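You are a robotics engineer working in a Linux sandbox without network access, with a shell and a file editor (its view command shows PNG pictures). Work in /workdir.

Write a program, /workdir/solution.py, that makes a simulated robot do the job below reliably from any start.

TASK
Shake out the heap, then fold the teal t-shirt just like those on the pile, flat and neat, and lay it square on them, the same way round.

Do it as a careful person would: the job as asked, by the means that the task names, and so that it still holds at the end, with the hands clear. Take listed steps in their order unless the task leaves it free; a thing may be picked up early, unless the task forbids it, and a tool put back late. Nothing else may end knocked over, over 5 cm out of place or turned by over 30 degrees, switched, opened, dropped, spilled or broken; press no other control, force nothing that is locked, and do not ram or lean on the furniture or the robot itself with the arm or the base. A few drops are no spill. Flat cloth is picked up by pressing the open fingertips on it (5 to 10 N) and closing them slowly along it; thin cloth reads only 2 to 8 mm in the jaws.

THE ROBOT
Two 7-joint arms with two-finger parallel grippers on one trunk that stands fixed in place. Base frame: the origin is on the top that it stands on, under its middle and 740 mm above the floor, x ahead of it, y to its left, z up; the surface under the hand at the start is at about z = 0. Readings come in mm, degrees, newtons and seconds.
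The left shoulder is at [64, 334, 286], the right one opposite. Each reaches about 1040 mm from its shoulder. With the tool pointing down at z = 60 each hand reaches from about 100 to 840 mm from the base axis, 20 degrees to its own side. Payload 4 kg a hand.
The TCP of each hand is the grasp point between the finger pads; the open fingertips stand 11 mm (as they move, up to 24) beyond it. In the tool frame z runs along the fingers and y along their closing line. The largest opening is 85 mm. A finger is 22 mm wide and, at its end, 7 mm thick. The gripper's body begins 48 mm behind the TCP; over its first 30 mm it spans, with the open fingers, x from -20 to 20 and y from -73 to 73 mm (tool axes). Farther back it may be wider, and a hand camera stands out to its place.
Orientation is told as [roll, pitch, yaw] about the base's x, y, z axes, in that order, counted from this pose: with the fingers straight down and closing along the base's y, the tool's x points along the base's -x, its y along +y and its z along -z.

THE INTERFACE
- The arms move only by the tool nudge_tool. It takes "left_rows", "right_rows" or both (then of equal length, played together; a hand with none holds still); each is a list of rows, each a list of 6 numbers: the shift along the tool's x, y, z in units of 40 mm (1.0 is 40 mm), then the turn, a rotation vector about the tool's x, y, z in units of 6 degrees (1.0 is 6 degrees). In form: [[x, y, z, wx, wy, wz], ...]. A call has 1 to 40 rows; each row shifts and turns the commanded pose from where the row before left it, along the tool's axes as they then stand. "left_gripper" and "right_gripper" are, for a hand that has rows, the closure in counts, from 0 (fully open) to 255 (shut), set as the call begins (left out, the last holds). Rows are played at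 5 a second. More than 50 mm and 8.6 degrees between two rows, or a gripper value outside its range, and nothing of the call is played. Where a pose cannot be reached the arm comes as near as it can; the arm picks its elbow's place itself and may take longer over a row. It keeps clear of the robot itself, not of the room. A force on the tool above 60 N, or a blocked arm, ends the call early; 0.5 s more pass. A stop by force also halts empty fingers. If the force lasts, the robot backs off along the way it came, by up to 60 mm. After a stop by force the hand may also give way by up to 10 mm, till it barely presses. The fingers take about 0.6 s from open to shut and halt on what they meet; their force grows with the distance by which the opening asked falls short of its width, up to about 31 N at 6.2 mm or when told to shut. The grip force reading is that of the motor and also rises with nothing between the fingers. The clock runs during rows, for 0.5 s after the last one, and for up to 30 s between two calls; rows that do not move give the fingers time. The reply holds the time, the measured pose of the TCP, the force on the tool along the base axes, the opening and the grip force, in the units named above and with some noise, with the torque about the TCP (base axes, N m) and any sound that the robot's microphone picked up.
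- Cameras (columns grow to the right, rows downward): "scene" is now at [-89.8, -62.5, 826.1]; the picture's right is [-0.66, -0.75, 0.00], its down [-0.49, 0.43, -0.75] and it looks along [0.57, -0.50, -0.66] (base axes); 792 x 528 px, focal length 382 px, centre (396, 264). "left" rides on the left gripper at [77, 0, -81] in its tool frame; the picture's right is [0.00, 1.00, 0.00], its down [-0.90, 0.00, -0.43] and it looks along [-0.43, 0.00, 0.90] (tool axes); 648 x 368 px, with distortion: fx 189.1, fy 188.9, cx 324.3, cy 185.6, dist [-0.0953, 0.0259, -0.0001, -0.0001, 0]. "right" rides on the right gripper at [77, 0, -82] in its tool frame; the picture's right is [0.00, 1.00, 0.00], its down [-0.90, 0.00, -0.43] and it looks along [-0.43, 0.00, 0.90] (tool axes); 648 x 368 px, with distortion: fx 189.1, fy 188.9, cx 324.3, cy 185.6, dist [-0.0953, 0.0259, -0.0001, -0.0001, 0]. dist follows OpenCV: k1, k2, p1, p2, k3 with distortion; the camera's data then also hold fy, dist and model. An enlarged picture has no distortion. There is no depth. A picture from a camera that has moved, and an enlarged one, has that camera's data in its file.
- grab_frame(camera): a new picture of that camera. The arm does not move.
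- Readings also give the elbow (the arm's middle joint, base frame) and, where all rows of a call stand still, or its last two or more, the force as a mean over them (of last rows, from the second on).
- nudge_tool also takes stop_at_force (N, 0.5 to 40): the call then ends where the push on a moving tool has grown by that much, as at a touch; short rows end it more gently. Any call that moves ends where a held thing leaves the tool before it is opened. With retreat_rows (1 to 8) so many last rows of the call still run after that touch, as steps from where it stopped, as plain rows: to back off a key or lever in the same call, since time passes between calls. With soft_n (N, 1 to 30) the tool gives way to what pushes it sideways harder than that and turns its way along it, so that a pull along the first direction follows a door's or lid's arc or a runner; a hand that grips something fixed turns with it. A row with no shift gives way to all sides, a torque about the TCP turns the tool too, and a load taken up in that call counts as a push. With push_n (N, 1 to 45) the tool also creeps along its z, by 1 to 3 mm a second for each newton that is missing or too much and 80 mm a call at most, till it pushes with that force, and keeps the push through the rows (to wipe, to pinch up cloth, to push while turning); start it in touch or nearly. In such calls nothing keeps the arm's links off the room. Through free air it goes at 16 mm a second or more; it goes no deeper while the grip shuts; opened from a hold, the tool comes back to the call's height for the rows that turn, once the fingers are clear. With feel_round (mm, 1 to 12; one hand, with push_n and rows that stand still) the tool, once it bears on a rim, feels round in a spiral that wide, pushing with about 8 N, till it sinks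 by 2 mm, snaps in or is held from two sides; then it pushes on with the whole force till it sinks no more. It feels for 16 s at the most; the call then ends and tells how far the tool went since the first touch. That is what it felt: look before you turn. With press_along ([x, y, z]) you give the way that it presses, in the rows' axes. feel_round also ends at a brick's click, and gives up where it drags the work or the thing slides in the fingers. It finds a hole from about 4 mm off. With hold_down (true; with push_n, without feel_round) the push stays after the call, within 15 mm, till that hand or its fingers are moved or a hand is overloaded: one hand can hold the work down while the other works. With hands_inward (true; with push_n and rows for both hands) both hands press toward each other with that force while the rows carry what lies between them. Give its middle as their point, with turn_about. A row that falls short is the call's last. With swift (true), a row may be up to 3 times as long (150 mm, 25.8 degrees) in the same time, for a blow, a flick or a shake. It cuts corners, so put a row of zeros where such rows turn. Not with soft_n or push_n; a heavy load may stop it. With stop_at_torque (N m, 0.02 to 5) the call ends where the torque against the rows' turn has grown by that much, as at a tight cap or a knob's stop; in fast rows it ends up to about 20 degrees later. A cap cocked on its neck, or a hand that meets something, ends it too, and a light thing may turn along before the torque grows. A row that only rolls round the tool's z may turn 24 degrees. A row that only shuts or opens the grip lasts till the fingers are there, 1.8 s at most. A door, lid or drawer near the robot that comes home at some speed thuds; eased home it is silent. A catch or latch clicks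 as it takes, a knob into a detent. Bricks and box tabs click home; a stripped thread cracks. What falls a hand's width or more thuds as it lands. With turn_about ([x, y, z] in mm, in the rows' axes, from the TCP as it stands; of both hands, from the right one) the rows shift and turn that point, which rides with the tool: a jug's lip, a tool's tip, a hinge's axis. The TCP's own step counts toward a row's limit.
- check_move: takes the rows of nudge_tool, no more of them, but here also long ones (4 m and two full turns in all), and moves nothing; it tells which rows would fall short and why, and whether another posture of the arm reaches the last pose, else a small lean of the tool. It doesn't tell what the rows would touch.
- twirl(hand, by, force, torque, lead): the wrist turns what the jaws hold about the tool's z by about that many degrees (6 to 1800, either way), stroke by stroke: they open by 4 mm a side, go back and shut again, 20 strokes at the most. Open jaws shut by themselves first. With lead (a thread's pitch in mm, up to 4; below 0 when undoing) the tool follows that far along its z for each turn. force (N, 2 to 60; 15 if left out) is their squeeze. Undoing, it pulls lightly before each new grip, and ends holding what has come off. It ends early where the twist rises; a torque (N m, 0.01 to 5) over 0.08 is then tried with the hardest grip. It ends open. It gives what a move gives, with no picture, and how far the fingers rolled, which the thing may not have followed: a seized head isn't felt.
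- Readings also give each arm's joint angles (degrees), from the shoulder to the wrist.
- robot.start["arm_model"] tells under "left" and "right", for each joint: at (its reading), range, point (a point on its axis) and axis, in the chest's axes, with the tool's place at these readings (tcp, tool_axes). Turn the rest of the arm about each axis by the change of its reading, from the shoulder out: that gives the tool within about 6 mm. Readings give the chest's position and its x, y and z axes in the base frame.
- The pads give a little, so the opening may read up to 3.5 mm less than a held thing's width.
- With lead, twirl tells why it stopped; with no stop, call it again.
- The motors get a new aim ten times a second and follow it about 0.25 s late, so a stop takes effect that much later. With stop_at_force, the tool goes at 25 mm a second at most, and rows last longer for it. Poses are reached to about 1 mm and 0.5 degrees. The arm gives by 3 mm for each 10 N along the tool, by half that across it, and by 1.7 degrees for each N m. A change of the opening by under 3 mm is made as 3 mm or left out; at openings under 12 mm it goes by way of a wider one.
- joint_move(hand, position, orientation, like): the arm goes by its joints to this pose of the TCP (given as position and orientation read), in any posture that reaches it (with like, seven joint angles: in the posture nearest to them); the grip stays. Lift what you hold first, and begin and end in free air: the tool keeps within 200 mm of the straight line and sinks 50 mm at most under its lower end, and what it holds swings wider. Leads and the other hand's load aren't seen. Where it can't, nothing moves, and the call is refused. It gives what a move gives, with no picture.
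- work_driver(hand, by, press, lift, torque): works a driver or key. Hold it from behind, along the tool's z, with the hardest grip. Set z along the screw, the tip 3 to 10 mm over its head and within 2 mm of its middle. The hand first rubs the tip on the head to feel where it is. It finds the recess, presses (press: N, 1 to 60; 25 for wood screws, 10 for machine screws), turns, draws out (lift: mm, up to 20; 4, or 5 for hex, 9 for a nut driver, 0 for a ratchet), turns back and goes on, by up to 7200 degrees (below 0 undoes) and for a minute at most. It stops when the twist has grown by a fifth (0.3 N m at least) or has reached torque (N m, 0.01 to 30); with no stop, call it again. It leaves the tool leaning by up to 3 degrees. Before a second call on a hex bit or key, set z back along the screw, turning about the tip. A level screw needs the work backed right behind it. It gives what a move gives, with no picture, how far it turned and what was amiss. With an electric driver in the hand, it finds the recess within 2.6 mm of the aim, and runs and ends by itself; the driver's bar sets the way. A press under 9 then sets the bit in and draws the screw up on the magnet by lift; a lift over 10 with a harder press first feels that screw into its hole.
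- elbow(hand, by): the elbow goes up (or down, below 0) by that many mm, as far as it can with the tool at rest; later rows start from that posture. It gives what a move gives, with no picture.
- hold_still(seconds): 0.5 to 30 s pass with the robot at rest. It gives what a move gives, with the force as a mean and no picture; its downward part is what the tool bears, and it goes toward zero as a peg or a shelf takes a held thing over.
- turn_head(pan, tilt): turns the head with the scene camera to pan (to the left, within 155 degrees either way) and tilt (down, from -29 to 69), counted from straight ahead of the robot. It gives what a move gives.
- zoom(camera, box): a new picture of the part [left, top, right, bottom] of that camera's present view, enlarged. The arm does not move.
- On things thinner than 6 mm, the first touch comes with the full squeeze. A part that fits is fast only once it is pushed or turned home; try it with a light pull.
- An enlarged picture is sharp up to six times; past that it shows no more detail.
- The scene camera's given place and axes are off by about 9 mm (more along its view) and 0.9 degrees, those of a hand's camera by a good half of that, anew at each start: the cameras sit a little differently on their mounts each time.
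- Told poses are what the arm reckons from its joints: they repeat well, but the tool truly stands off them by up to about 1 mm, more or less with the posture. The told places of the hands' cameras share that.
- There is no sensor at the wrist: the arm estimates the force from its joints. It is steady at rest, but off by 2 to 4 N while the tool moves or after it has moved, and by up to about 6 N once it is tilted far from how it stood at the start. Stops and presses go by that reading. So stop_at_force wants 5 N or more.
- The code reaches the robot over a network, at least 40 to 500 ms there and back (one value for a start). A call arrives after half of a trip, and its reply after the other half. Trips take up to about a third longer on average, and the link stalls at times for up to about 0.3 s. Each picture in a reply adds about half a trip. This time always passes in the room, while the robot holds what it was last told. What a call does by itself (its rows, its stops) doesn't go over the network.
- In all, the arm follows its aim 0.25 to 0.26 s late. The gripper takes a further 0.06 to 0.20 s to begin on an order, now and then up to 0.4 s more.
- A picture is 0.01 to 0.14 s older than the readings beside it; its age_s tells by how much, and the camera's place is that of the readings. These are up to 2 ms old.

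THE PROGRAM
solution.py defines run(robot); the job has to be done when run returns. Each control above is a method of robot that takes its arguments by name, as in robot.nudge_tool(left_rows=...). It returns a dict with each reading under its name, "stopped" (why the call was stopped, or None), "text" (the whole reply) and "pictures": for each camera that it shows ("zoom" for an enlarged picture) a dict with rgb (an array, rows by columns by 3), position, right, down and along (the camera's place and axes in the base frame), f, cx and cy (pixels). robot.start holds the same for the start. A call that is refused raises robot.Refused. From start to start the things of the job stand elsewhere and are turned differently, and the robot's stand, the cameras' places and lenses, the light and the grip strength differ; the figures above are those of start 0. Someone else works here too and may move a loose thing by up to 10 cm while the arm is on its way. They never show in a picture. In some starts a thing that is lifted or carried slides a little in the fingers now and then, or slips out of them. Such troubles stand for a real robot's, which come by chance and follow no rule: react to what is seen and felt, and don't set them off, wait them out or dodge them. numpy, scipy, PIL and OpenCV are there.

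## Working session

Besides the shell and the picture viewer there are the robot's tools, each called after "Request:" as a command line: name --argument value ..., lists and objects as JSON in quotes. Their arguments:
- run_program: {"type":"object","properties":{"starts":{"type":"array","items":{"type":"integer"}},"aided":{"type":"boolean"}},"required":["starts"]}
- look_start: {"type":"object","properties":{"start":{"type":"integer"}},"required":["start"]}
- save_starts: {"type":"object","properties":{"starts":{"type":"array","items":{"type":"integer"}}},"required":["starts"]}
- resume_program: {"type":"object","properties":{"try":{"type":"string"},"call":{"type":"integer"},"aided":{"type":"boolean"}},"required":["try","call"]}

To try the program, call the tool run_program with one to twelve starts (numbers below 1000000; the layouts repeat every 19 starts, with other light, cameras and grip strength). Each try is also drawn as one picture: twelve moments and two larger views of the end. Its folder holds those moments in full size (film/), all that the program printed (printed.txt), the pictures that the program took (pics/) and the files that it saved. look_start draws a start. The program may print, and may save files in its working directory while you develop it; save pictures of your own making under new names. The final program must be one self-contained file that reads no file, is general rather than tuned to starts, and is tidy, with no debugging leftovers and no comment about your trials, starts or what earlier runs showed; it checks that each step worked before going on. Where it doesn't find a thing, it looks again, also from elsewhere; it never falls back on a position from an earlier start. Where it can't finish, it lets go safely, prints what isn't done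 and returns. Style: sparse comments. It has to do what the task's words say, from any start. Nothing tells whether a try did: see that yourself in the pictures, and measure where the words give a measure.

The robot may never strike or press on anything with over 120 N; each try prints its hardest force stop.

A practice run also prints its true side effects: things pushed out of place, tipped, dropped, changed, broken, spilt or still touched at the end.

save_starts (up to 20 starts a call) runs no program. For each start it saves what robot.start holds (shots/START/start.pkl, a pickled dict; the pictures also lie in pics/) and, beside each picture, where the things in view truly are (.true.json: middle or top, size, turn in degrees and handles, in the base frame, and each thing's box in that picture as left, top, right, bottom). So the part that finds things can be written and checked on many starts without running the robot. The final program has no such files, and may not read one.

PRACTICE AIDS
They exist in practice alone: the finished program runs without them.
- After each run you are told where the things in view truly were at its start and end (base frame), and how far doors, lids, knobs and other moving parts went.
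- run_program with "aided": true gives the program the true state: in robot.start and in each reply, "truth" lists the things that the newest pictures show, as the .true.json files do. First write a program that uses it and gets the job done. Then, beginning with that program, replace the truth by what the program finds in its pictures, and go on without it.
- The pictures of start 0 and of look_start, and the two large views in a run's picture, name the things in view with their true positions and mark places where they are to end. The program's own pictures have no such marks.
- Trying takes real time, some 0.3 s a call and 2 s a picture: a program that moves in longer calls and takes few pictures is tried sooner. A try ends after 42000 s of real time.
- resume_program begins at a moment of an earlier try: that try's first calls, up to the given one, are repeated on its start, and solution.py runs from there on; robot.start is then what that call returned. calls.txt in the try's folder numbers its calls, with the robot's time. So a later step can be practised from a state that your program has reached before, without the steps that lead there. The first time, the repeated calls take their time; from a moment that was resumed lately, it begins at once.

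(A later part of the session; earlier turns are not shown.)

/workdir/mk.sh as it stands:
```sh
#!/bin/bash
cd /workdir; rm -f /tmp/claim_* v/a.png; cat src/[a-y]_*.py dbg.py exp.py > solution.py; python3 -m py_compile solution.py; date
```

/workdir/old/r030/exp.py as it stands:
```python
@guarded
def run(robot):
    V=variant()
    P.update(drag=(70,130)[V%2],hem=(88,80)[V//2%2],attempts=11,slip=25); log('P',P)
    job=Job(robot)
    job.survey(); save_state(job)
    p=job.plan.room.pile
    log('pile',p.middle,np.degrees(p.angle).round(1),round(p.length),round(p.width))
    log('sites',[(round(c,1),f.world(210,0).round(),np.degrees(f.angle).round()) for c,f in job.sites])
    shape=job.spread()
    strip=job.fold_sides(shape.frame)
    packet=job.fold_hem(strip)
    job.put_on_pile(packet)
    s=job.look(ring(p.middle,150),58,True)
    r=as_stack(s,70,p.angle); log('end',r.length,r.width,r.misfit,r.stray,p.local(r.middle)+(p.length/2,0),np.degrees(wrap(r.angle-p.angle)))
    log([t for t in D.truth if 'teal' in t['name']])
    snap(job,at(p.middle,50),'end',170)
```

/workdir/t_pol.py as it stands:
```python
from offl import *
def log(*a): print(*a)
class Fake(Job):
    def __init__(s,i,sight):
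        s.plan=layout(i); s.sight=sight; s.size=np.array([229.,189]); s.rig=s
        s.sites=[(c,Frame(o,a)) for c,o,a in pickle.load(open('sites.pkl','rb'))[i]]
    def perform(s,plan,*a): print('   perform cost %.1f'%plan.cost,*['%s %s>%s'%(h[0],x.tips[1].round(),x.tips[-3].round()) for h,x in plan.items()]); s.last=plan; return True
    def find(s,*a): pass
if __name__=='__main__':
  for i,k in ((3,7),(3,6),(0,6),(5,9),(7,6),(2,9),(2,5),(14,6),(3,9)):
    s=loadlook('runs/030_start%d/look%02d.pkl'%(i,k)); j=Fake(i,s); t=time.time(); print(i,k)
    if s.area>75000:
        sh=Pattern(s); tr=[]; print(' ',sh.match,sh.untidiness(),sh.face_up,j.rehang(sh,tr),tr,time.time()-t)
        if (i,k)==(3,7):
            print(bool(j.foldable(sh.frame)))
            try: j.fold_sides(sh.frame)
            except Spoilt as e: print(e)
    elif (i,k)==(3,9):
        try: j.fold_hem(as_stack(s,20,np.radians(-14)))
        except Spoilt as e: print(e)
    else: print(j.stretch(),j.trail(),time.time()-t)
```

```bash
cd /workdir; cat src/e_rig.py src/f_shape.py; cat dbg.py exp.py t_smoke.py
```

```text
class Rig:
    """The robot, with the poses that its hands were last told."""

    def __init__(self, robot):
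        self.robot = robot
        self.plan = Planner(robot.start)
        self.now = robot.start
        self.told = {h: self.pose(h) for h in HANDS}

    def pose(self, hand):
        return np.array(self.now[hand + "_position"], float), attitude(np.radians(self.now[hand + "_orientation"])[::-1])

    def joints(self, hand):
        return np.radians(self.now[hand + "_joint angles"])

    def tip(self, hand):
        return self.told[hand][0] + finger_offset(self.told[hand][1])

    def holds(self, hand):
        return 0.6 < self.now[hand + "_opening"] < 30

    def balls(self, hand):
        return self.plan.arms[hand].balls(self.joints(hand))

    def call(self, name, **arguments):
        reply = getattr(self.robot, name)(**arguments)
        if "left_position" in reply:
            self.now = reply
        return reply

    def rows(self, hand, p, R):
        p, R = np.vstack([self.told[hand][0], p]), np.concatenate([self.told[hand][1][None], R])
        back = np.swapaxes(R[:-1], -1, -2)
        return np.hstack([(back @ np.diff(p, axis=0)[..., None])[..., 0] / 40, np.degrees(rotvec(back @ R[1:])) / 6])

    def play(self, poses, jaws=None, **options):
        """Plays poses (per hand, one a row). True if all were reached."""
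        for i in range(0, len(next(iter(poses.values()))[0]), 40):
            part = {h: (p[i:i + 40], R[i:i + 40]) for h, (p, R) in poses.items()}
            rows = {h: self.rows(h, *part[h]) for h in part}
            arguments = {h + "_rows": r.round(5).tolist() for h, r in rows.items()}
            if any(norm(r[:, :3]).max() > 1.24 or norm(r[:, 3:]).max() > 1.42 for r in rows.values()):
                arguments["swift"] = True
            if jaws is not None:
                arguments.update({h + "_gripper": int(np.clip(round(255 - jaws * 3), 0, 255)) for h in part})
            reached = not self.call("nudge_tool", **arguments, **options)["stopped"]
            for h, (p, R) in part.items():
                here, axes = self.pose(h)
                reached = reached and norm(here - p[-1]) < 15 and norm(rotvec(axes.T @ R[-1])) < 0.1
                self.told[h] = (p[-1], R[-1])
            if not reached:
                self.told.update({h: self.pose(h) for h in part})
                return False
        return True

    def sweep(self, ways, speed=230.0, **options):
        """Goes through finely spaced poses, with the hands in step."""
        spin_rate = np.clip(np.asarray(speed) / 28, 8, 16)
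        times = np.max([np.maximum(norm(np.diff(p, axis=0)) * 5 / speed, np.degrees(norm(rotvec(np.swapaxes(R[:-1], -1, -2) @ R[1:]))) / spin_rate)
                        for p, R in ways.values()], 0)
        times = np.r_[0, np.cumsum(times + 1e-6)]
        n = int(np.ceil(times[-1]))
        s = np.interp(np.arange(1, n + 1) / n * times[-1], times, np.arange(len(times)))
        i = np.minimum(s.astype(int), len(times) - 2)
        f = (s - i)[:, None]
        return self.play({h: (p[i] * (1 - f) + p[i + 1] * f, R[i] @ rotmat(f * rotvec(np.swapaxes(R[i], -1, -2) @ R[i + 1])))
                          for h, (p, R) in ways.items()}, **options)

    def glide(self, goals, speed=230.0, **options):
        """Leads the fingertips through points; goals holds per hand the points and their attitudes (or None)."""
        ways = {}
        for h, (tips, angles) in goals.items():
            tips, first = np.atleast_2d(tips), attitude_of(self.told[h][1])
            angles = np.tile(first, (len(tips), 1)) if angles is None else np.atleast_2d(angles)
            first[0] = angles[0, 0] + wrap(first[0] - angles[0, 0])
            along = steps([10] * len(tips))
            R = attitude(along @ np.vstack([first, angles]))
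            ways[h] = along @ np.vstack([self.tip(h), tips]) - finger_offset(R), R
        return self.sweep(ways, np.repeat(np.broadcast_to(speed, len(tips)), 10), **options)

    def jaws(self, hands, opening, rows=3):
        creep = np.outer(np.arange(1, rows + 1) * 0.4, UP)
        return self.play({h: (self.told[h][0] + creep, np.tile(self.told[h][1], (rows, 1, 1))) for h in hands}, jaws=opening)

    def travel(self, hand, goal):
        """Takes a hand through free air to the posture goal."""
        arm = self.plan.arms[hand]
        for _ in range(2):
            stops = self.plan.route(hand, self.joints(hand), goal, self.balls(OTHER[hand]))
            for q in [] if stops is None else stops:
                p, R = arm.forward(q)[:2]
                try:
                    self.call("joint_move", hand=hand, position=p.tolist(), like=np.degrees(q).tolist(),
                              orientation=np.degrees(attitude_of(R))[::-1].tolist())
                except self.robot.Refused:
                    break
                finally:
                    self.told[hand] = self.pose(hand)
                if np.degrees(np.abs(self.joints(hand) - q).max()) > 20:
                    break
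            if np.degrees(np.abs(self.joints(hand) - goal).max()) <= 20 and norm(self.told[hand][0] - arm.forward(goal)[0]) < 15:
                return True
        return False

    def arrange(self, goals):
        """Takes the arms to their postures one by one; one makes way where the other is held up."""
        arms = self.plan.arms
        there = {h: np.abs(self.joints(h) - q).max() < 0.01 for h, q in goals.items()}
        for attempt in range(5):
            for h in sorted(goals, key=lambda h: -gap_between(arms[h].balls(goals[h]), self.balls(OTHER[h]))):
                there[h] = there[h] or self.travel(h, goals[h])
            if all(there.values()):
                return
            held_up = [h for h in goals if not there[h]][attempt % 2 - 1 if not any(there.values()) else 0]
            mover = held_up if attempt in (1, 3) else OTHER[held_up]
            other = OTHER[mover]
            between = self.joints(other) + np.linspace(0, 1, 8)[:, None] * (goals[other] - self.joints(other))
            if self.travel(mover, self.plan.aside(mover, self.joints(mover), arms[other].balls(between), must=True)):
                there[mover] = False
        raise Failed("the arms found no way")

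    def get_ready(self, plan):
        goals = {h: s.way[0] for h, s in plan.items()}
        for h, s in plan.items():
            if OTHER[h] not in goals:
                goals[OTHER[h]] = self.plan.aside(OTHER[h], self.joints(OTHER[h]), self.plan.arms[h].balls(s.way))
        self.arrange(goals)

    def pinch(self, plan, jaws):
        """Sets the fingers down at the second key and shuts them; an empty hand tries once more, further into the cloth."""
        try:
            self.get_ready(plan)
        except Failed:
            return False
        hands = list(plan)
        for deeper in (0, 9):
            tips = {h: plan[h].tips[1] + at(deeper * heading(plan[h].keys[1].yaw - np.pi / 2), -deeper / 6) for h in hands}
            if not self.glide({h: (tips[h] + 30 * UP, plan[h].angles[1]) for h in hands}, 120.0, jaws=jaws + deeper):
                break
            self.glide({h: (tips[h], plan[h].angles[1]) for h in hands}, 40.0)
            self.jaws(hands, 0)
            hands = [h for h in plan if not self.holds(h)]
            if not hands:
                return True
        self.let_go(plan, jaws)
        return False

    def follow(self, plan):
        return self.glide({h: (s.tips, s.angles) for h, s in plan.items()}, [k.speed for k in next(iter(plan.values())).keys])

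    def nearest(self, plan):
        return int(sum(norm(s.tips - self.tip(h)) for h, s in plan.items()).argmin())

    def lead(self, plan):
        """Carries on from the first key through the others, with one hand too. False if the arms are held up."""
        first, held = 1, sum(map(self.holds, plan))
        while held and not self.follow(plan.part(first, None)):
            before, held = held, sum(map(self.holds, plan))
            if held >= before:
                return False
            first += self.nearest(plan.part(first, -1)) + 1 if first < plan.size - 1 else 0
        return True

    def revise(self, plan):
        """The plan from here on, made anew if the elbows have drifted so that it would hit something; None if there is none."""
        still, joints = self.balls(OTHER[next(iter(plan))]), {h: self.joints(h) for h in plan}
        begin = {h: (joints[h], attitude_of(self.told[h][1]), s.lean) for h, s in plan.items()}
        goals = {h: [Key(self.tip(h), s.keys[0].yaw, FREE)] + s.keys[1:] for h, s in plan.items()}
        on_way = all(norm(s.tips[0] - self.tip(h)) < 25 for h, s in plan.items())
        fault = self.plan.foresee(plan, joints, still) if on_way else np.inf
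        for _ in range(3):
            if fault > 0:
                other = self.plan.solve(goals, begin, still)
                plan, fault = min((plan, fault), (other, self.plan.foresee(other, joints, still)), key=lambda o: o[1])
                log('  revise', on_way, fault)
        return plan if fault < 2 * BEARABLE_FAULT else None

    def rise(self, hands, height):
        self.glide({h: (at(self.tip(h), max(self.tip(h)[2] + 1, height)), None) for h in hands})

    def let_go(self, plan, opening=26):
        """Opens the fingers and draws them back, by the plan's last two keys if they are near them."""
        self.jaws(plan, opening)
        if not (all(norm(s.tips[-3] - self.tip(h)) < 20 for h, s in plan.items()) and self.follow(plan.part(-2, None))):
            self.rise(plan, 120)

    def release(self):
        """Opens both hands and raises them clear of the table."""
        for h in HANDS:
            with contextlib.suppress(self.robot.Refused):
                self.jaws([h], 60)
                self.rise([h], 150)

    def touch(self, plan, opening):
        """Leads the empty fingers through a plan, if the arms get there."""
        with contextlib.suppress(Failed):
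            self.get_ready(plan)
            self.jaws(plan, opening)
            way = self.revise(plan)
            if way:
                self.follow(way)
                self.rise(way, 140)

    def bring_back(self, plan):
        """Takes what is held back to the plan's first key, as far as the arms can, and lets go."""
        here = self.nearest(plan.part(-2))
        back = self.revise(plan.part(here, None, -1)) if here else None
        if back:
            self.lead(back)
        self.let_go(plan)

    def perform(self, plan, jaws=34, pause=0, or_back=False):
        """Pinches at the second key, carries to the last but two and lets go. True if all went as planned.

        The way on is checked at the pinch and at the key pause; with or_back, a slip before that key ends the move too.
        """
        if not self.pinch(plan, jaws):
            return False
        whole = rest = plan.part(1, None)
        for stop in [pause] * bool(pause) + [-3]:
            rest = self.revise(rest)
            if not rest or (or_back and not all(map(self.holds, plan))) or not self.lead(rest.part(stop + 1)):
                self.bring_back(whole)
                return False
            rest = rest.part(stop, None)
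        done = all(map(self.holds, plan))
        self.let_go(rest)
        return done


def disc(radius):
    n = 2 * int(radius) + 1
    return cv2.getStructuringElement(cv2.MORPH_ELLIPSE, (n, n))


def pile_cover(pile, view, grid, z):
    """The cells that the pile covers or hides in a view's plane at height z."""
    eye = view.frame()[0]
    corners = pile.world(np.array([8, 8, -pile.length - 8, -pile.length - 8]), np.array([1, -1, -1, 1]) * (pile.width / 2 + 8))
    points = np.vstack([eye[:2] + (corners - eye[:2]) * (eye[2] - z) / (eye[2] - h) for h in (0, pile.height)])
    hull = cv2.convexHull(grid.index(points)[:, ::-1].round().astype(np.int32))
    return cv2.fillConvexPoly(np.zeros((grid.n, grid.n), np.uint8), hull, 1) > 0


class Sight:
    """A teal thing as it shows from above, on a plane at height z: the largest, or the one nearest to a point."""

    def __init__(self, view, wood, room, middle, z, near=None, reach=440, cell=2.0):
        self.view, self.z = view, z
        self.grid = grid = Grid(middle, reach, cell)
        self.rgb, seen = view.top(grid, z)
        tint = tints(self.rgb)
        free = room.inside(grid.xy) > -30
        covered = pile_cover(room.pile, view, grid, z) if room.pile and near is None else np.zeros_like(free)
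        teal = cv2.morphologyEx((is_teal(tint, wood) & free & ~covered).astype(np.uint8), cv2.MORPH_OPEN, disc(1))
        if teal.sum() * cell ** 2 < 5000:
            raise LookupError
        teal = cv2.dilate(teal, disc(5 / cell)) & (tint - wood > (0.35, 0.5)).all(-1) & ~covered
        light = self.rgb.mean(-1)
        around = cv2.morphologyEx(teal, cv2.MORPH_CLOSE, disc(40 / cell)) > 0
        pale = around & seen & ~covered & (tint[..., 1] - wood[1] > 0.3) & (light > 1.6 * np.median(light[teal > 0]))
        cloth = cv2.morphologyEx(teal | pale, cv2.MORPH_CLOSE, disc(2))
        _, labels, stats, centres = cv2.connectedComponentsWithStats(cloth)
        areas = stats[1:, cv2.CC_STAT_AREA] * cell ** 2
        merit = areas if near is None else -norm(centres[1:, ::-1] - grid.index(near)) - 1e4 * (areas < 5000)
        self.mask = ndimage.binary_fill_holes(labels == 1 + merit.argmax())
        self.ink = pale & self.mask
        self.unknown = ~self.mask & (covered | (~seen & ~is_wood(tint, wood)))
        self.depth = grid.depth(self.mask)
        self.outline = grid.outline(self.mask)
        self.area, self.inked = self.mask.sum() * cell ** 2, self.ink.sum() * cell ** 2
        self.middle = grid.xy[self.mask].mean(0)
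        self.blind = grid.read(cv2.dilate(self.unknown.astype(np.float32), disc(3)), self.outline) > 0.5

    def inset(self, xy):
        return self.grid.read(self.depth, xy)

    def tips(self, radius=36, blunt=0.44):
        """Points that stick out of the outline: place, way into the cloth, and share of cloth around them."""
        k = disc(radius / self.grid.cell).astype(np.float32)
        sums = [self.grid.read(cv2.filter2D(self.mask * w.astype(np.float32), -1, k / k.sum()), self.outline)
                for w in (np.ones_like(self.depth), self.grid.xy[..., 0], self.grid.xy[..., 1])]
        share, inward = sums[0], unit(np.stack(sums[1:], -1) / sums[0][:, None] - self.outline)
        lowest = ndimage.minimum_filter1d(share, int(radius / self.grid.cell) + 1, mode="wrap")
        return [(self.outline[i], inward[i], share[i]) for i in np.flatnonzero((share == lowest) & (share < blunt) & ~self.blind)]

    def hem(self):
        """Places to pinch the ends of a straight edge that is about as long as the hem, or None."""
        for ends in sorted(itertools.combinations(self.tips(blunt=0.36), 2), key=lambda ends: abs(norm(ends[0][0] - ends[1][0]) - WIDTH)):
            line = np.linspace(ends[0][0], ends[1][0], 12)
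            if 0.8 < norm(line[0] - line[-1]) / WIDTH < 1.12 and np.abs(self.inset(line)).max() < 21:
< truncated lines 294-297 >
...ost points of the hem and of the sleeve on one side, each with a place to pinch it (as u, v)."""
        local, found = frame.local(self.outline), []
        for direction, low, high in (((-0.7, side), -60, 130), ((0.3, side), 220, 440)):
            i = (local @ unit(direction) - 3 * np.abs(local[:, 0] - local[:, 0].clip(low, high))).argmax()
            cloth = self.grid.xy[self.mask & (norm(self.grid.xy - self.outline[i]) < 40)]
            found.append((local[i], local[i] + 19 * unit(frame.local(cloth.mean(0)) - local[i])))
        return found

    def grip(self, point, inward, inset):
        """The first place on a line through point that lies by inset within the cloth."""
        line = point + np.arange(-20, 60)[:, None] * inward
        return line[(self.inset(line) >= inset).argmax()]

    def fit(self, frame, points, scales=(30, 9)):
        """The frame near the given one in which the points (u, v) lie on the outline."""
        x = np.r_[frame.world(230, 0), frame.angle]
        for scale in scales:
            x = optimize.least_squares(lambda x: self.inset(Frame(x[:2], x[2]).moved(-230).world(*points.T)), x,
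                                       loss="arctan", f_scale=scale, x_scale=(1, 1, 0.005), max_nfev=30).x
        return Frame(x[:2], x[2]).moved(-230)

    def slant(self, angle):
        """How far the lines of the print are turned from a direction."""
        dx, dy = np.gradient(cv2.GaussianBlur(self.ink.astype(np.float32), (0, 0), 1.5))
        return wrap(np.angle(((dx + 1j * dy) ** 4).sum()) - 4 * angle) / 4

    def shade(self, fine, broad):
        """How many percent darker the plain cloth is than its surroundings."""
        plain = ((self.depth > 5) & (cv2.dilate(self.ink.astype(np.uint8), disc(4)) == 0)).astype(np.float32)
        light = np.log(self.rgb.mean(-1) + 1).astype(np.float32) * plain
        near, far = (cv2.GaussianBlur(light, (0, 0), s) / (cv2.GaussianBlur(plain, (0, 0), s) + 1e-6) for s in (fine, broad))
        return 100 * (far - near) * plain

    def creases(self, frame, low, high, half):
        """How dark the creases are between u = low and high, within half of the frame's middle line."""
        u, v = np.moveaxis(frame.local(self.grid.xy), -1, 0)
        return np.sort(self.shade(1.2, 7) * ((u > low) & (u < high) & (np.abs(v) < half)), None)[-120]

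    def collar(self, frame):
        """How far the collar's seam lies off the middle line of a frame that stands at the collar end."""
        middles = np.mgrid[-16:17:2, -44:45:2].reshape(2, -1).T
        u, v = np.moveaxis(middles[:, None] + heading(np.linspace(1.9, 4.38, 40)) * (52, 60), -1, 0)
        return middles[self.grid.read(self.shade(0.8, 3).clip(-4, 4), frame.world(u, v)).mean(-1).argmax(), 1]

    def side(self, frame, side, low, high):
        """How far the outline lies out from the frame's middle line on one side, between u = low and high."""
        u, v = frame.local(self.outline).T
        there = (u > low) & (u < high) & (v * side > 0)
        return np.median(v[there] * side) if there.any() else 0.0


def flanks(along, across):
    """Which points of a centred outline lie on its two opposite sides, away from the corners."""
    inner = np.abs(along) < 0.7 * along.max()
    return [inner & (s * (across - across[inner].mean()) > 0) for s in (1, -1)]


def as_stack(sight, height, angle=None):
    """The seen thing as a folded shirt; without an angle, its print is taken to lie away from the collar."""
    (x, y), (a, b), turn = cv2.minAreaRect(sight.outline.astype(np.float32))
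    middle, turn = np.array([x, y]), np.radians(turn)
    if angle is None:
        angle = bearing(middle - sight.grid.xy[sight.ink].mean(0)) if sight.inked > 300 else turn + np.pi / 2 * (b > a)
    angle = turn + np.pi / 2 * np.round(wrap(angle - turn) / (np.pi / 2))
    for last in (False, False, True):
        u, v = Frame(middle, angle).local(sight.outline).T
        lines = np.array([np.polyfit(u[side], v[side], 1) for side in flanks(u, v)])
        angle += 0 if last else np.arctan(lines[:, 0].mean())
    fold, collar = np.median(u[flanks(v, u)[1]]), np.percentile(u, 99)
    stack = Stack(Frame(middle, angle).world(collar, lines[:, 1].mean()), angle, collar - fold, lines[0, 1] - lines[1, 1], height)
    stack.misfit, stack.stray = np.abs(stack.distance(sight.outline)).mean(), stack.distance(sight.outline).max()
    stack.inked, stack.ink = sight.inked, Frame(stack.middle, angle).local(sight.grid.xy[sight.ink]).sum(0) / max(sight.ink.sum(), 1)
    return stack


class Pattern:
    """The spread shirt's outline, laid where it agrees best with what is seen (u from the hem to the collar)."""

    EDGE = dense(mirrored(OUTLINE), 6.0)
    INWARD = -left_of(unit(np.gradient(EDGE, axis=0)))

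    def __init__(self, sight):
        self.frame = sight.fit(self.rough(sight), self.EDGE, [9])
        points = self.frame.world(*self.EDGE.T)
        unseen = sight.blind[norm(points[:, None] - sight.outline).argmin(1)] & (sight.grid.read(sight.unknown.astype(np.float32), points) > 0.5)
        self.off = sight.inset(points) * ~unseen
        self.creases = sight.creases(self.frame, 20, 260, 115)
        self.match = (np.abs(self.off) < 9).mean()
        self.face_up = (self.frame.local(sight.grid.xy[sight.ink])[:, 0] < 250).sum() * sight.grid.cell ** 2 > 250

    def rough(self, sight):
        grid, small, found = Grid(sight.middle, 440, 6.0), Grid((0, 0), 300, 6.0), []
        depth = sight.inset(grid.xy)
        rim = np.stack(np.gradient(depth, grid.cell), -1) * np.exp(-0.5 * (depth / 7) ** 2)[..., None]
        image = np.dstack([rim, depth > 0]).astype(np.float32)
        for angle in np.radians(np.arange(0, 360, 4)):
            frame, kernel = Frame((0, 0), angle).moved(-230), np.zeros((small.n, small.n, 3), np.float32)
            cells = small.index(frame.world(*self.EDGE.T)).round().astype(np.int32)
            kernel[..., 2] = 0.15 * cv2.fillPoly(np.zeros((small.n, small.n), np.uint8), [cells[:, ::-1].copy()], 1)
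            np.add.at(kernel, (*cells.T, slice(2)), Frame((0, 0), angle).world(*self.INWARD.T))
            score = cv2.matchTemplate(image, kernel, cv2.TM_CCORR)
            i = np.unravel_index(score.argmax(), score.shape)
            found.append((score[i], Frame(grid.xy[i] + 300, angle).moved(-230)))
        return max(found, key=lambda f: f[0])[1]

    def flaw(self, where=lambda u, v: u >= 0):
        """How far the seen outline is off the pattern at most."""
        return np.abs(self.off[where(*self.EDGE.T)]).max()

    def untidiness(self, patience=0):
        """The worst flaw as a share of what is bearable there; corners and sleeves get folded away."""
        u, v = np.abs(self.EDGE.T)
        bearable = np.select([u > 395, (u < 3) & (v < 110), u < 60, u < 230], [12, 18, 38, 22], 62) + 0.7 * patience
        return max(np.abs(self.off / bearable).max(), self.creases / (11 + patience))

    def tucked(self, side):
        return self.flaw(lambda u, v: (u > 230) & (v * side > 120)) > 45

import pickle, time, sys, os, traceback
np.set_printoptions(precision=1,suppress=True,linewidth=170)
T0=time.time()
_LOG=open('log.txt','w')
_print=print
def log(*a): _print('%5.0f'%(time.time()-T0),*a,file=_LOG,flush=True)
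class D: truth=None; n=0; calls=0
def shirt_truth():
    t=[t for t in D.truth or [] if t['name']=='teal t-shirt']
    return t[0] if t else None
_call=Rig.call
def call(self,name,**a):
    D.calls+=1
    try: r=_call(self,name,**a)
    except self.robot.Refused as e:
        log('  refused',name,str(e)[:200]); raise
    if r.get('truth'): D.truth=r['truth']
    if r.get('stopped'): log('  stopped',D.calls,name,r['stopped'])
    for l in str(r.get('text','')).split('\n'):
        if 'leant' in l: log('  LEANT',D.calls,l[:200])
    return r
Rig.call=call
_play=Rig.play
def play(self,poses,jaws=None,**o):
    ok=_play(self,poses,jaws,**o)
    if not ok: log('  short',D.calls,[(h,(self.pose(h)[0]-poses[h][0][-1]).round()) for h in poses],[(h,self.now[h+'_position'],self.now[h+'_joint angles'],self.now[h+'_contact_force'],'free %.0f'%self.plan.clearance(h,self.balls(h))) for h in poses],'gap %.0f'%gap_between(self.balls('left'),self.balls('right')))
    return ok
Rig.play=play
_perform=Rig.perform
def perform(self,plan,*a,**o):
    log(' perform at call',D.calls,'t %.0f'%self.now['time_s'],'cost %.1f'%plan.cost,*['%s %s>%s a%s'%(h[0],s.tips[1].round(),s.tips[-3].round(),np.degrees(s.angles[1]-(s.keys[1].yaw,0,0)).round()) for h,s in plan.items()])
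    pickle.dump({h:dict(tips=s.tips,angles=s.angles,way=s.way) for h,s in plan.items()},open('plan%03d.pkl'%D.calls,'wb'))
    ok=_perform(self,plan,*a,**o); log(' done',ok,'call',D.calls,'t %.0f'%self.now['time_s']); return ok
Rig.perform=perform
_jaws=Rig.jaws
def jaws(self,hands,opening,**o):
    before=[self.now[h+'_opening'] for h in hands]; F=[self.now[h+'_contact_force'][2] for h in hands]
    ok=_jaws(self,hands,opening,**o); log('  jaws',opening,before,'>',[self.now[h+'_opening'] for h in hands],'Fz',F,[self.now[h+'_contact_force'][2] for h in hands]); return ok
Rig.jaws=jaws
_travel=Rig.travel
def travel(self,hand,goal):
    ok=_travel(self,hand,goal); off=np.degrees(np.abs(self.joints(hand)-goal).max())
    if not ok or off>8: log('  travel',hand,ok,'off %.0f'%off,np.degrees(self.joints(hand)).round(),np.degrees(goal).round())
    return ok
Rig.travel=travel
_look=Job.look
def look(self,points,z,pile=False,hands=HANDS):
    s=_look(self,points,z,pile,hands); D.n+=1
    t=shirt_truth()
    log('look',D.n,'call',D.calls,s.view.camera,'mid',s.middle,'area %.0f ink %.0f blind %.2f'%(s.area,s.inked,s.blind.mean()),'eye',s.view.frame()[0].round(), '' if not t else 'top %s open %s'%(t.get('top_z'),t.get('lies_open')))
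    pic=dict(s.view.picture); pic['rgb']=np.array(pic['rgb'])
    pickle.dump(dict(pic=pic,cam=s.view.camera,mounts=dict(self.mounts),balls=s.view.balls,wood=self.wood[s.view.camera],z=z,mid=s.middle,pile=pile,truth=D.truth,call=D.calls,
                     room=room_data(self.plan.room)),open('look%02d.pkl'%D.n,'wb'))
    return s
Job.look=look
def room_data(r):
    p=r.pile
    return (r.middle,r.axes,r.half,r.walls),p and (p.origin,float(p.angle),p.length,p.width,p.height)
def save_state(job):
    pickle.dump(dict(room=room_data(job.plan.room),mounts=job.mounts,wood=job.wood,sites=[(c,s.origin,float(s.angle)) for c,s in job.sites],arm_model=job.rig.robot.start['arm_model']),open('state.pkl','wb'))
def resumed(robot,folder):
    S=pickle.load(open('/workdir/runs/'+folder+'/state.pkl','rb'))
    robot.start=dict(robot.hold_still(seconds=0.5),arm_model=S['arm_model'])
    job=Job(robot); job.plan.room=Room(*S['room'][0]); job.plan.room.pile=Stack(*S['room'][1]); job.mounts.update(S['mounts']); job.wood=S['wood']
    job.sites=[(c,Frame(o,a)) for c,o,a in S["sites"]]; save_state(job); job.size=np.array([job.plan.room.pile.length-1,job.plan.room.pile.width+8])
    return job
def variant():
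    for i in range(100):
        try: os.close(os.open('/tmp/claim_%d'%i,os.O_CREAT|os.O_EXCL)); log('variant',i); return i
        except FileExistsError: pass
def guarded(f):
    def run(robot):
        try: f(robot)
        except Exception: log(traceback.format_exc()); _print('ERR',traceback.format_exc()[-300:])
    return run
def snap(job,point,name,r=330):
    v=np.asarray(point,float)-np.array([-100,0,826.])
    job.rig.call('turn_head',pan=float(np.degrees(bearing(v))),tilt=float(np.clip(np.degrees(np.arctan2(-v[2],norm(v[:2]))),-29,69)))
    px=int(382*r/norm(v))
    pic=job.rig.call('zoom',camera='scene',box=[396-px,max(264-px,0),396+px,min(264+px,528)])['pictures']['zoom']
    cv2.imwrite('snap_%s.png'%name,np.array(pic['rgb'])[:,:,::-1])

def traced(cls,name):
    f=getattr(cls,name)
    def g(self,*a,**k):
        log('>',name,*[np.round(x) if isinstance(x,(np.ndarray,list)) else x for x in a if name!='trail' and isinstance(x,(np.ndarray,list,bool,int,float))]); t=time.time()
        r=f(self,*a,**k)
        if r is False: log('<',name,'False %.0fs'%(time.time()-t))
        return r
    setattr(cls,name,g)
for n in ('foldable','trail','stretch','hang','turn_in','fold_sides','fold_hem','put_on_pile','take_back','free_sleeve'): traced(Job,n)
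_pat=Pattern.__init__
def pat(self,sight):
    _pat(self,sight); log(' pattern match %.2f untidy %.1f flaw %.0f collar %.0f sides %.0f %.0f up %s'%(self.match,self.untidiness(),self.flaw(),self.flaw(lambda u,v:u>400),self.flaw(lambda u,v:v>120),self.flaw(lambda u,v:v<-120),self.face_up),self.frame.world(210,0).round(),np.degrees(self.frame.angle).round())
Pattern.__init__=pat

def old_look(job,folder,k):
    L=pickle.load(open('/workdir/runs/%s/look%02d.pkl'%(folder,k),'rb'))
    s=Sight(View(L['pic'],L['cam'],L['mounts'],L['balls']),L['wood'],job.plan.room,L['mid'],L['z'],L['mid'] if L['pile'] else None)
    s.truth=[t for t in L['truth'] or [] if t['name']=='teal t-shirt']
    return s
def at_packet(robot,folder,k):
    job=resumed(robot,folder); job.plan.room.pile=as_stack(old_look(job,folder,k+1),PILE_HEIGHT); job.find_pile=lambda:None
    job.sight=s=old_look(job,folder,k); t=s.truth[0]
    return job,as_stack(s,35,bearing(np.array(t['neck'])-t['centre']))
def hang_report(job,name,pic=True):
    rig=job.rig; a,b=rig.tip('left'),rig.tip('right'); mid=(a+b)/2
    snap(job,mid-min(110,mid[2]-40)*UP,name,190); t=shirt_truth()
    if not t: return
    F=Frame(mid[:2],bearing(a-b)-np.pi/2); o=np.array(t['own_corners']+[t['neck']])
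    _print(name,'z%.0f'%mid[2],'hem,sleeves,neck (u v dz)',np.c_[F.local(o),o[:,2]-mid[2]].round().astype(int).tolist(),'gap %.0f'%norm(o[0]-o[1]),'open',[rig.now[h+'_opening'] for h in HANDS])
_survey=Job.survey
def survey(self):
    _survey(self); save_state(self); log('sites',[(round(float(c),1),*f.world(210,0).round().tolist(),int(np.degrees(f.angle))) for c,f in self.sites],'pile',self.plan.room.pile.length,self.plan.room.pile.width)
Job.survey=survey
_faults=Job.faults
def faults(self):
    r=_faults(self); t=shirt_truth(); p=self.plan.room.pile; F=Frame(p.middle,p.angle)
    if t:
        o=np.array(t['own_corners']+[t['neck']])
        _print('LAID look',D.n,F.local(np.array(t['corners'])).round().astype(int).tolist(),'neck',F.local(o[4]).round(),'top',t['top_z'],r)
    return r
Job.faults=faults
_bb=Rig.bring_back
def bring_back(self,plan):
    log('  BRINGBACK',self.nearest(plan)); return _bb(self,plan)
Rig.bring_back=bring_back
WALL_TIME=20000.0
run=guarded(run)
from t_trail import *
d=sys.argv[1]; first=int(sys.argv[2])
j=job_at(d,first); j.grace=0; j.n=first; j.now={'time_s':0}
def nxt(*a,**k):
    j.n+=1; s=loadlook('%s/look%02d.pkl'%(d,j.n)); print('look',j.n,s.L['pile']); return s
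j.seek=nxt
def find(*a): j.sight=nxt()
j.find=find; j.survey=lambda:None
j.perform=lambda plan,*a,**k: Fake.perform(j,plan)
j.touch=lambda p,o: Fake.perform(j,p)
j.size=np.array([214.,183])
print(j.work())
```

```bash
cd /workdir; ./mk.sh; cat t_trail.py | head -40; time OMP_NUM_THREADS=1 python3 t_smoke.py runs/044_start262 4 2>&1 | tail -30
```

```text
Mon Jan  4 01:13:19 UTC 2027
from t_pol import *
import sys
def job_at(d,n):
    i=int(d.split('start')[1])%19; s=loadlook('%s/look%02d.pkl'%(d,n)); j=Fake(i,s); j.plan.room=s.room
    j.sites=[(c,Frame(o,a)) for c,o,a in pickle.load(open(d+'/state.pkl','rb'))['sites']]; return j
if __name__=='__main__':
    j=job_at('runs/041_start242',4); P=j.plan
    _s=P.solve
    def solve(goals,*a,**k):
        r=_s(goals,*a,**k); h=next(iter(r)); s=r[h]; arm=P.arms[h]; f,_=P.judge(h,s.way,0); i=f.argmax()
        print(' ',h,'fault %.1f'%r.fault,'strain %.1f'%P.strain(goals),'via',s.tips[4].round(),'line',s.tips[6,:2].round(),s.tips[-3,:2].round(),'worst %d/%d'%(i,len(f)),arm.forward(s.way[i])[0].round(),np.degrees(s.way[i]).round(),'free %.0f slack %.0f'%(P.clearance(h,arm.balls(s.way[i])),arm.slack(s.way[i])),'fs %.1f'%P.foresee(r)); return r
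    P.solve=solve
    for _ in range(2): print(j.trail())
   perform cost 0.2 r [526. -93.  -1.]>[ 423. -263.    8.] l [328.  90.  -1.]>[520.  -8.   8.]
look 8 False
 try edge 2 flip False
   perform cost 0.4 l [195. 114.  -1.]>[192. 117.   8.] r [  91. -141.   -1.]>[  90. -143.    8.]
look 9 False
   perform cost 0.4 l [511.  52.  -1.]>[278. 131.   8.] r [191. 119.  -1.]>[  80. -134.    8.]
look 10 False
   perform cost 0.3 r [ 260. -325.   -1.]>[ 272. -331.    8.] l [ 532. -168.   -1.]>[ 546. -171.    8.]
look 11 False
 try edge -1 flip False
   perform cost 0.4 r [ 275. -315.   -1.]>[ 276. -317.    8.] l [ 543. -175.   -1.]>[ 543. -168.    8.]
look 12 False
   perform cost 0.3 r [  76. -148.   -1.]>[ 156. -225.   10.] l [220. 119.  -1.]>[382. -35.  10.]
look 13 False
side 1 line [73.  91.5] got [74.2 94.2] moves 1
   perform cost 0.2 r [ 261. -336.   -1.]>[ 190. -267.   20.] l [ 534. -177.   -1.]>[374. -19.  20.]
look 14 False
side -1 line [73.9 88.1] got [81.9 81.4] moves 1
strip 433.8071649608627 167.41819821801698 4.978961979986506 5.435093775623869 sides [np.float64(72.18740810206782), np.float64(72.14941918373205)] end 383.61432992172536
   perform cost 0.6 l [ 126. -220.   -1.]>[383.  48.  22.] r [ 201. -293.   -1.]>[459. -25.  22.]
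look 15 False
packet 213.42239729351425 170.47564831543917 3.2924729275605142 1.8225466603725096
look 16 True
   perform cost 0.3 l [267. -66.   0.]>[471. 323.  58.] r [ 348. -148.    0.]>[449. 211.  58.]
pat True
   perform cost 0.1 l [339. 291. 100.]>[383. 282. 100.]
look 17 True
final L 232 W 176 u -115 117 v -89 87 bulges [2.9 5.8 2.9] ink 0.75 [-30.3   5. ] pile [-48.1   0. ] collar 2 creases 4.5
FAULTS []
[]
real	0m12.022s
user	0m11.905s
sys	0m0.120s
```

```bash
cd /workdir; sed -n 55,72p src/f_shape.py; grep -n "log(" src/*.py | grep -v "np.log" | cut -c1-120; cat nk.py
```

```text
        share, inward = sums[0], unit(np.stack(sums[1:], -1) / sums[0][:, None] - self.outline)
        lowest = ndimage.minimum_filter1d(share, int(radius / self.grid.cell) + 1, mode="wrap")
        return [(self.outline[i], inward[i], share[i]) for i in np.flatnonzero((share == lowest) & (share < blunt) & ~self.blind)]

    def hem(self):
        """Places to pinch the ends of a straight edge that is about as long as the hem, or None."""
        for ends in sorted(itertools.combinations(self.tips(blunt=0.36), 2), key=lambda ends: abs(norm(ends[0][0] - ends[1][0]) - WIDTH)):
            line = np.linspace(ends[0][0], ends[1][0], 12)
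            if 0.8 < norm(line[0] - line[-1]) / WIDTH < 1.12 and np.abs(self.inset(line)).max() < 21:
                return np.array([point + 18 * inward for point, inward, _ in ends])

    def corners(self, frame, side):
        """The outermost points of the hem and of the sleeve on one side, each with a place to pinch it (as u, v)."""
        local, found = frame.local(self.outline), []
        for direction, low, high in (((-0.7, side), -60, 130), ((0.3, side), 220, 440)):
            i = (local @ unit(direction) - 3 * np.abs(local[:, 0] - local[:, 0].clip(low, high))).argmax()
            cloth = self.grid.xy[self.mask & (norm(self.grid.xy - self.outline[i]) < 40)]
            found.append((local[i], local[i] + 19 * unit(frame.local(cloth.mean(0)) - local[i])))
src/e_rig.py:177:                log('  revise', on_way, fault)
src/g_job.py:260:            log(' try edge', {'hem': 2, 'shoulders': 3}.get(edge, edge), 'flip', flip)
src/g_job.py:331:            log('side', side, 'line', line, 'got', got, 'moves', attempt)
src/g_job.py:346:            log('strip', strip.length, strip.width, strip.misfit, strip.stray, 'sides', sides, 'end', e
src/g_job.py:356:        log('packet', packet.length, packet.width, packet.misfit, packet.stray)
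src/g_job.py:374:        log('pat', bool(plan))
src/g_job.py:395:        log('final L %.0f W %.0f u %.0f %.0f v %.0f %.0f' % (np.ptp(u), np.ptp(v), u.min(), u.max(), v.
src/g_job.py:426:            log('FAULTS', [what for what, by in faults.items() if by > -DOUBT])
import numpy as np
R={247:((426,24),(392,-84,43),(420,11),159),248:((218,-29),(131,-106,43),(207,-36),134),250:((353,301),(245,260,43),(345,291),123),251:((404,-38),(301,39,43),(392,-25),59),252:((-171,256),(-191,135,43),(-177,236),175),254:((381,180),(282,106,53),(364,169),126),256:((378,-46),(277,24,48),(366,-37),60),257:((221,224),(160,126,46),(213,218),151),261:((-173,198),(-153,80,43),(-181,188),-172),262:((389,281),(271,303,43),(377,285),79),263:((-194,239),(-192,123,44),(-192,225),-167),264:((-182,238),(-178,121,43),(-186,222),-179)}
for k,(m,n,p,a) in R.items():
    a=np.radians(a+90); A=np.array([[np.cos(a),np.sin(a)],[-np.sin(a),np.cos(a)]])
    print(k,'middle',(A@np.subtract(m,p)).round(),'neck',(A@np.subtract(n[:2],p)).round(),n[2])
```

```bash
cd /workdir; mkdir -p old/prefinal && cp -r src dbg.py exp.py old/prefinal/; cat ed.py; python3 -c "import black" 2>&1 | tail -1; python3 -c "import pyflakes" 2>&1 | tail -1; for n in 120 130 140 150; do echo $n $(cat src/*.py | grep -v '^ *log(' | awk -v n=$n 'length>n' | wc -l); done; grep -n '.\{141,\}' src/*.py | grep -v ': *log('
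```

```text
import re
def sub(f,a,b):
    f='/workdir/src/'+f; s=open(f).read(); assert s.count(a)==1,(f,a,s.count(a)); open(f,'w').write(s.replace(a,b))
def between(f,a,b,new):
    f='/workdir/src/'+f; s=open(f).read(); assert s.count(a)==1,(f,a,s.count(a)); i=s.index(a); j=s.index(b,i+1) if b else len(s); open(f,'w').write(s[:i]+new+s[j:])
ModuleNotFoundError: No module named 'black'
ModuleNotFoundError: No module named 'pyflakes'
120 102
130 49
140 28
150 13
src/b_plan.py:145:        q, short = (np.tile(q, (self.SIZE, 1)), np.zeros(self.SIZE)) if self.begin else arm.inverse(p[:, 0], R[:, 0], self.swivel, self.flips[:, 1])
src/b_plan.py:284:                    + excess(140 - segment_distance(xy, post, 0 * post), 40 + give) + excess(130 - segment_distance(post, shoulder, xy), 110)
src/b_plan.py:291:            crossed = np.all([dot(left_of(a[0] - a[1]), b[0] - a[1]) * dot(left_of(a[0] - a[1]), b[1] - a[1]) < 0 for a, b in (lines, lines[::-1])], 0)
src/b_plan.py:335:        return q, arm.balls(q), (50 * (fault > 0) + fault + 2 * tight)[:, 0] + 0.3 * (q[:, 2] ** 2 + q[:, 4] ** 2) + excess(np.abs(q[:, 6]) - 2, 1)
src/c_see.py:173:                ends = [(views[k], (at([f[side] for f in found], 0) - views[k].frame()[0]) @ views[k].frame()[1]) for side, k in enumerate((a, b))]
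src/c_see.py:195:FINGER_BALLS = np.array([(0, s * y, z, r) for s in (-1, 1) for y, z, r in ((45, 0, 19), (50, -25, 24), (55, -50, 27), (20, 8, 19), (22, -20, 24), (15, -55, 36))], float)
src/d_moves.py:63:    return [line.key(0, 0, 500, FREE)] + shakes + [line.key(20, 0, 440, LOOSE), line.key(280, 0, 190, LOOSE, 300.0), line.key(440, 0, 50)] + leaving(line.key(510, 0, 15, SET_DOWN), 30 * heading(line.angle))
src/d_moves.py:68:    return [place.key(330, v, 400, LOOSE), place.key(400, v, 320), place.key(280, v, 210, LOOSE), place.key(110, v, 70)] + leaving(place.key(0, v, 12, (60, 50, 30)), -30 * heading(place.angle))
src/d_moves.py:91:            fold.key(6, v, floor + 16, (15, 10, 25), 100.0, 5 * side), fold.key(-6, v, floor + 45, None, 80.0), fold.key(-10, v, floor + 115)]
src/d_moves.py:122:    return (excess(edge - plan.room.inside(xy), 15) + excess(pile - plan.room.from_pile(xy), 15) + excess(robot - plan.from_robot(xy), 15)).max(-1)
src/d_moves.py:146:        x = np.vstack([x[seeds], np.clip(np.repeat(x[seeds], size // (8 * count), 0) + plan.rng.normal(0, noise, (len(seeds) * (size // (8 * count)), len(low))), 0, 1)])
src/d_moves.py:174:            keys.append(Key(a.mean(0) * (1 - t) + b.mean(0) * t + bow * x[..., :3] + side * line, first + t * (last + fix - first) + bow * x[..., 3], play, 300.0))
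src/d_moves.py:181:    inner = {h: [Key(k[-1].tip, k[-1].yaw, LOOSE)] for h, k in starts.items()}, {h: [Key(k[0].tip, k[0].yaw, LOOSE)] for h, k in ends.items()}
src/d_moves.py:187:        found += [(c, bridge(starts, ends, x, long_way)) for c, x in search(plan, cost, (-500, -500, 0, -1), (500, 500, 120, 1), count, 200)]
src/d_moves.py:250:    sides = sum(np.min([plan.strain({h: side_folding(site, s, u, v, 215 - v, 10)}) for h in HANDS], 0) for s in (1, -1) for u, v in (SLEEVE, (20, 145)))
src/d_moves.py:252:    return (crowding(plan, site, FOOTPRINT, 22, 40, 30) + 0.1 * crowding(plan, site, patch(-70, 0, 150) + patch(420, 490, 150), -120, 0, 0) + across
src/d_moves.py:266:            tasks = [[(0.1 * strain, goals) for p in PAIRS for strain, goals in bridges(plan, *turning_over(p, site.moved(200), pile.fold, pile.height), 230)]]
src/e_rig.py:61:        times = np.max([np.maximum(norm(np.diff(p, axis=0)) * 5 / speed, np.degrees(norm(rotvec(np.swapaxes(R[:-1], -1, -2) @ R[1:]))) / spin_rate)
src/f_shape.py:151:        unseen = sight.blind[norm(points[:, None] - sight.outline).argmin(1)] & (sight.grid.read(sight.unknown.astype(np.float32), points) > 0.5)
src/g_job.py:171:            plan = self.choose([(cost + 0.3 * strain, goals) for cost, start, end in some for strain, goals in bridges(self.plan, start, end, drop)])
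src/g_job.py:187:        holds = holds or [(12 * share, Key(at(point + 16 * inward, 0), bearing(inward) + np.pi / 2, ROUGH), 34 * inward) for point, inward, share in self.sight.tips()]
src/g_job.py:207:                ways += [(cost, {h: taking(k) + [Key(at(k.tip, 260), across + np.pi * round((k.yaw - across) / np.pi), LOOSE, 300.0)] for h, k in zip(hands, keys)},
src/g_job.py:219:        starts = [min((both(pair, lambda s: lifting(hold, points[s], s, span, drop, reach)) for reach in (120, 0.62 * drop)), key=self.plan.strain) for pair in PAIRS]
src/g_job.py:224:                      both(pair[::mirror], lambda s: laying(place, s, span, drop, 40 if flip else 5))) for pair, start in zip(PAIRS, starts)]
src/g_job.py:248:            found["shoulders"] = frame.local(np.array([self.sight.grip(frame.world(385, 135 * s), -heading(frame.angle), 14) for s in (1, -1)]))
src/g_job.py:257:        options = [(costs[edge] + 2.0 * (flip != shape.face_up) + 0.5 * flip + 1.2 * tried[-3:].count((edge, shape.face_up)), edge, grips, flip)
src/g_job.py:308:        together = [[{a: first(*how), b: side_folding(frame, side, *corner, height)} for a, b in PAIRS] for how in PINCHES.items() for corner in corners[1:]]
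src/g_job.py:347:            plan = self.first_plan([both(pair, lambda s: hem_folding(hem, s, max(sum(sides) - 44, 105), end, pinch)) for pair in PAIRS] for pinch in PINCHES)
```

```bash
cd /workdir; cat t_pol.py | head -50; cat offl.py; sed -n 1,30p t_sites.py; ls shots | head -3; ls runs/048_start266 | head -30 | tr '\n' ' '
```

```text
from offl import *
def log(*a): print(*a)
class Fake(Job):
    def __init__(s,i,sight):
        s.plan=layout(i); s.sight=sight; s.size=np.array([229.,189]); s.rig=s
        s.sites=[(c,Frame(o,a)) for c,o,a in pickle.load(open('sites.pkl','rb'))[i]]
    def perform(s,plan,*a): print('   perform cost %.1f'%plan.cost,*['%s %s>%s'%(h[0],x.tips[1].round(),x.tips[-3].round()) for h,x in plan.items()]); s.last=plan; return True
    def find(s,*a): pass
if __name__=='__main__':
  for i,k in ((3,7),(3,6),(0,6),(5,9),(7,6),(2,9),(2,5),(14,6),(3,9)):
    s=loadlook('runs/030_start%d/look%02d.pkl'%(i,k)); j=Fake(i,s); t=time.time(); print(i,k)
    if s.area>75000:
        sh=Pattern(s); tr=[]; print(' ',sh.match,sh.untidiness(),sh.face_up,j.rehang(sh,tr),tr,time.time()-t)
        if (i,k)==(3,7):
            print(bool(j.foldable(sh.frame)))
            try: j.fold_sides(sh.frame)
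            except Spoilt as e: print(e)
    elif (i,k)==(3,9):
        try: j.fold_hem(as_stack(s,20,np.radians(-14)))
        except Spoilt as e: print(e)
    else: print(j.stretch(),j.trail(),time.time()-t)
import glob,json,pickle,time,os
def log(*a): print(*a)
for f in sorted(glob.glob('/workdir/src/[a-y]_*.py')): exec(compile(open(f).read(),f,'exec'))
np.set_printoptions(precision=1,suppress=True,linewidth=170)
def loadpic(path):
    p=json.load(open(path[:-4]+'.json')); p['rgb']=cv2.imread(path)[:,:,::-1].copy(); return p
def startof(i): return pickle.load(open(f'/workdir/shots/{i%19}/start.pkl','rb'))
def show(im): return np.ascontiguousarray(np.clip(im,0,255).astype('u1')[::-1,::-1,::-1])
def pix(grid,xy): 
    i=grid.n-1-grid.index(np.asarray(xy,float)); return np.round(i[...,::-1]).astype(np.int32)
def tile(ims,cols,out='v/a.png'):
    ims=list(ims)
    while len(ims)%cols: ims.append(ims[0]*0)
    cv2.imwrite(out,np.vstack([np.hstack(ims[i:i+cols]) for i in range(0,len(ims),cols)]))
def layout(i):
    i%=19
    P=Planner(startof(i)); P.room=Room(*pickle.load(open('/workdir/rooms.pkl','rb'))[i])
    x,y,a=pickle.load(open('/workdir/piles.pkl','rb'))[0][i]; a=np.radians(a)
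    P.room.pile=Stack(np.array([x,y])+107.5*heading(a),a,215,175,42)
    return P
def base_map(P,g):
    r=P.room
    im=np.zeros((g.n,g.n,3))+40
    im[r.inside(g.xy)>0]=(170,130,90); im[r.from_wall(g.xy)<0]=(120,120,120)
    im[P.from_robot(g.xy)<0]=(0,0,0); im[r.from_pile(g.xy)<0]=(0,120,130)
    if r.pile: im[norm(g.xy-r.pile.origin)<20]=(255,0,0)
    return show(im)
def draw_arms(im,g,P,qs):
    B=[(b,r,h) for h,q in qs.items() for b,r in zip(P.arms[h].balls(q),Arm.RADII)]
    for b,r,h in sorted(B,key=lambda t:t[0][2]):
        c=int(80+b[2]/4); col=(c,c//3,c//3) if h=='left' else (c//3,c//3,c)
        cv2.circle(im,tuple(pix(g,b[:2]).tolist()),int(r/g.cell),col,-1); cv2.circle(im,tuple(pix(g,b[:2]).tolist()),int(r/g.cell),(0,0,0),1)
    return im
def loadlook(f):
    L=pickle.load(open(f,'rb')); room=Room(*L['room'][0])
    if L['room'][1]: room.pile=Stack(*L['room'][1])
    v=View(L['pic'],L['cam'],L['mounts'],L['balls'])
    s=Sight(v,L['wood'],room,L['mid'],L['z'],L['mid'] if L['pile'] else None)
    t=[t for t in L['truth'] or [] if t['name']=='teal t-shirt']
    s.truth=t[0] if t else None; s.L=L; s.room=room
    return s
def lookim(s,reach=300,size=380,label='',marks=True):
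    g=Grid(s.middle,reach,2*reach/size); rgb,_=s.view.top(g,s.z)
    im=show(rgb*min(2.2,95/np.median(s.rgb[s.mask].mean(-1))))
    if marks:
        if s.truth:
            for k,c in enumerate(s.truth['own_corners']+[s.truth['neck']]): cv2.circle(im,tuple(pix(g,c[:2]).tolist()),3,((0,0,255),(0,0,255),(0,255,255),(0,255,255),(255,0,255))[k],-1)
        for p in pix(g,s.outline[::6]): 
            if 0<=p[0]<g.n and 0<=p[1]<g.n: im[p[1],p[0]]=(255,255,255)
    cv2.putText(im,label,(3,14),0,0.5,(0,255,255),1)
    return im,g
from offl import *
import sys
from multiprocessing import Pool
heaps=pickle.load(open('piles.pkl','rb'))[1]
def one(i):
    Pl=layout(i); t=time.time(); pile=Pl.room.pile
    try: S=best_sites(Pl,np.array(heaps[i][:2],float))
    except Failed: S=[]
    out=[]
    for c,f in S[:3]:
        ok=''
        side=lambda k:(lambda site,s: laying(site.moved(165,k*185,-k*np.radians(73)),s,315,470))
        for n,keys in (('h',hem_laying),('l',side(1)),('r',side(-1))):
            b=best_of(Pl,sorted([(0,both(p,lambda s: keys(f,s))) for p in PAIRS],key=lambda o:float(Pl.strain(o[1]))))
            ok+=n if b else '-'
        out.append((round(float(c),1),*f.world(210,0).round().astype(int).tolist(),int(np.degrees(f.angle)),ok))
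    return i,S,'%d pile %s %.0f | n%d %s  %.0fs'%(i,pile.middle.round(),np.degrees(pile.angle),len(S),out,time.time()-t)
if __name__=='__main__':
    with Pool(2) as p: R=p.map(one,range(19),1)
    for r in R: print(r[2])
    pickle.dump({i:[(c,f.origin,float(f.angle)) for c,f in S] for i,S,_ in R},open('sites.pkl','wb'))
0
1
10
calls.txt film film.png log.txt look01.pkl look02.pkl look03.pkl look04.pkl look05.pkl look06.pkl look07.pkl look08.pkl look09.pkl look10.pkl look100.pkl look101.pkl look102.pkl look103.pkl look104.pkl look105.pkl look106.pkl look107.pkl look108.pkl look109.pkl look11.pkl look110.pkl look111.pkl look112.pkl look113.pkl look114.pkl 
```

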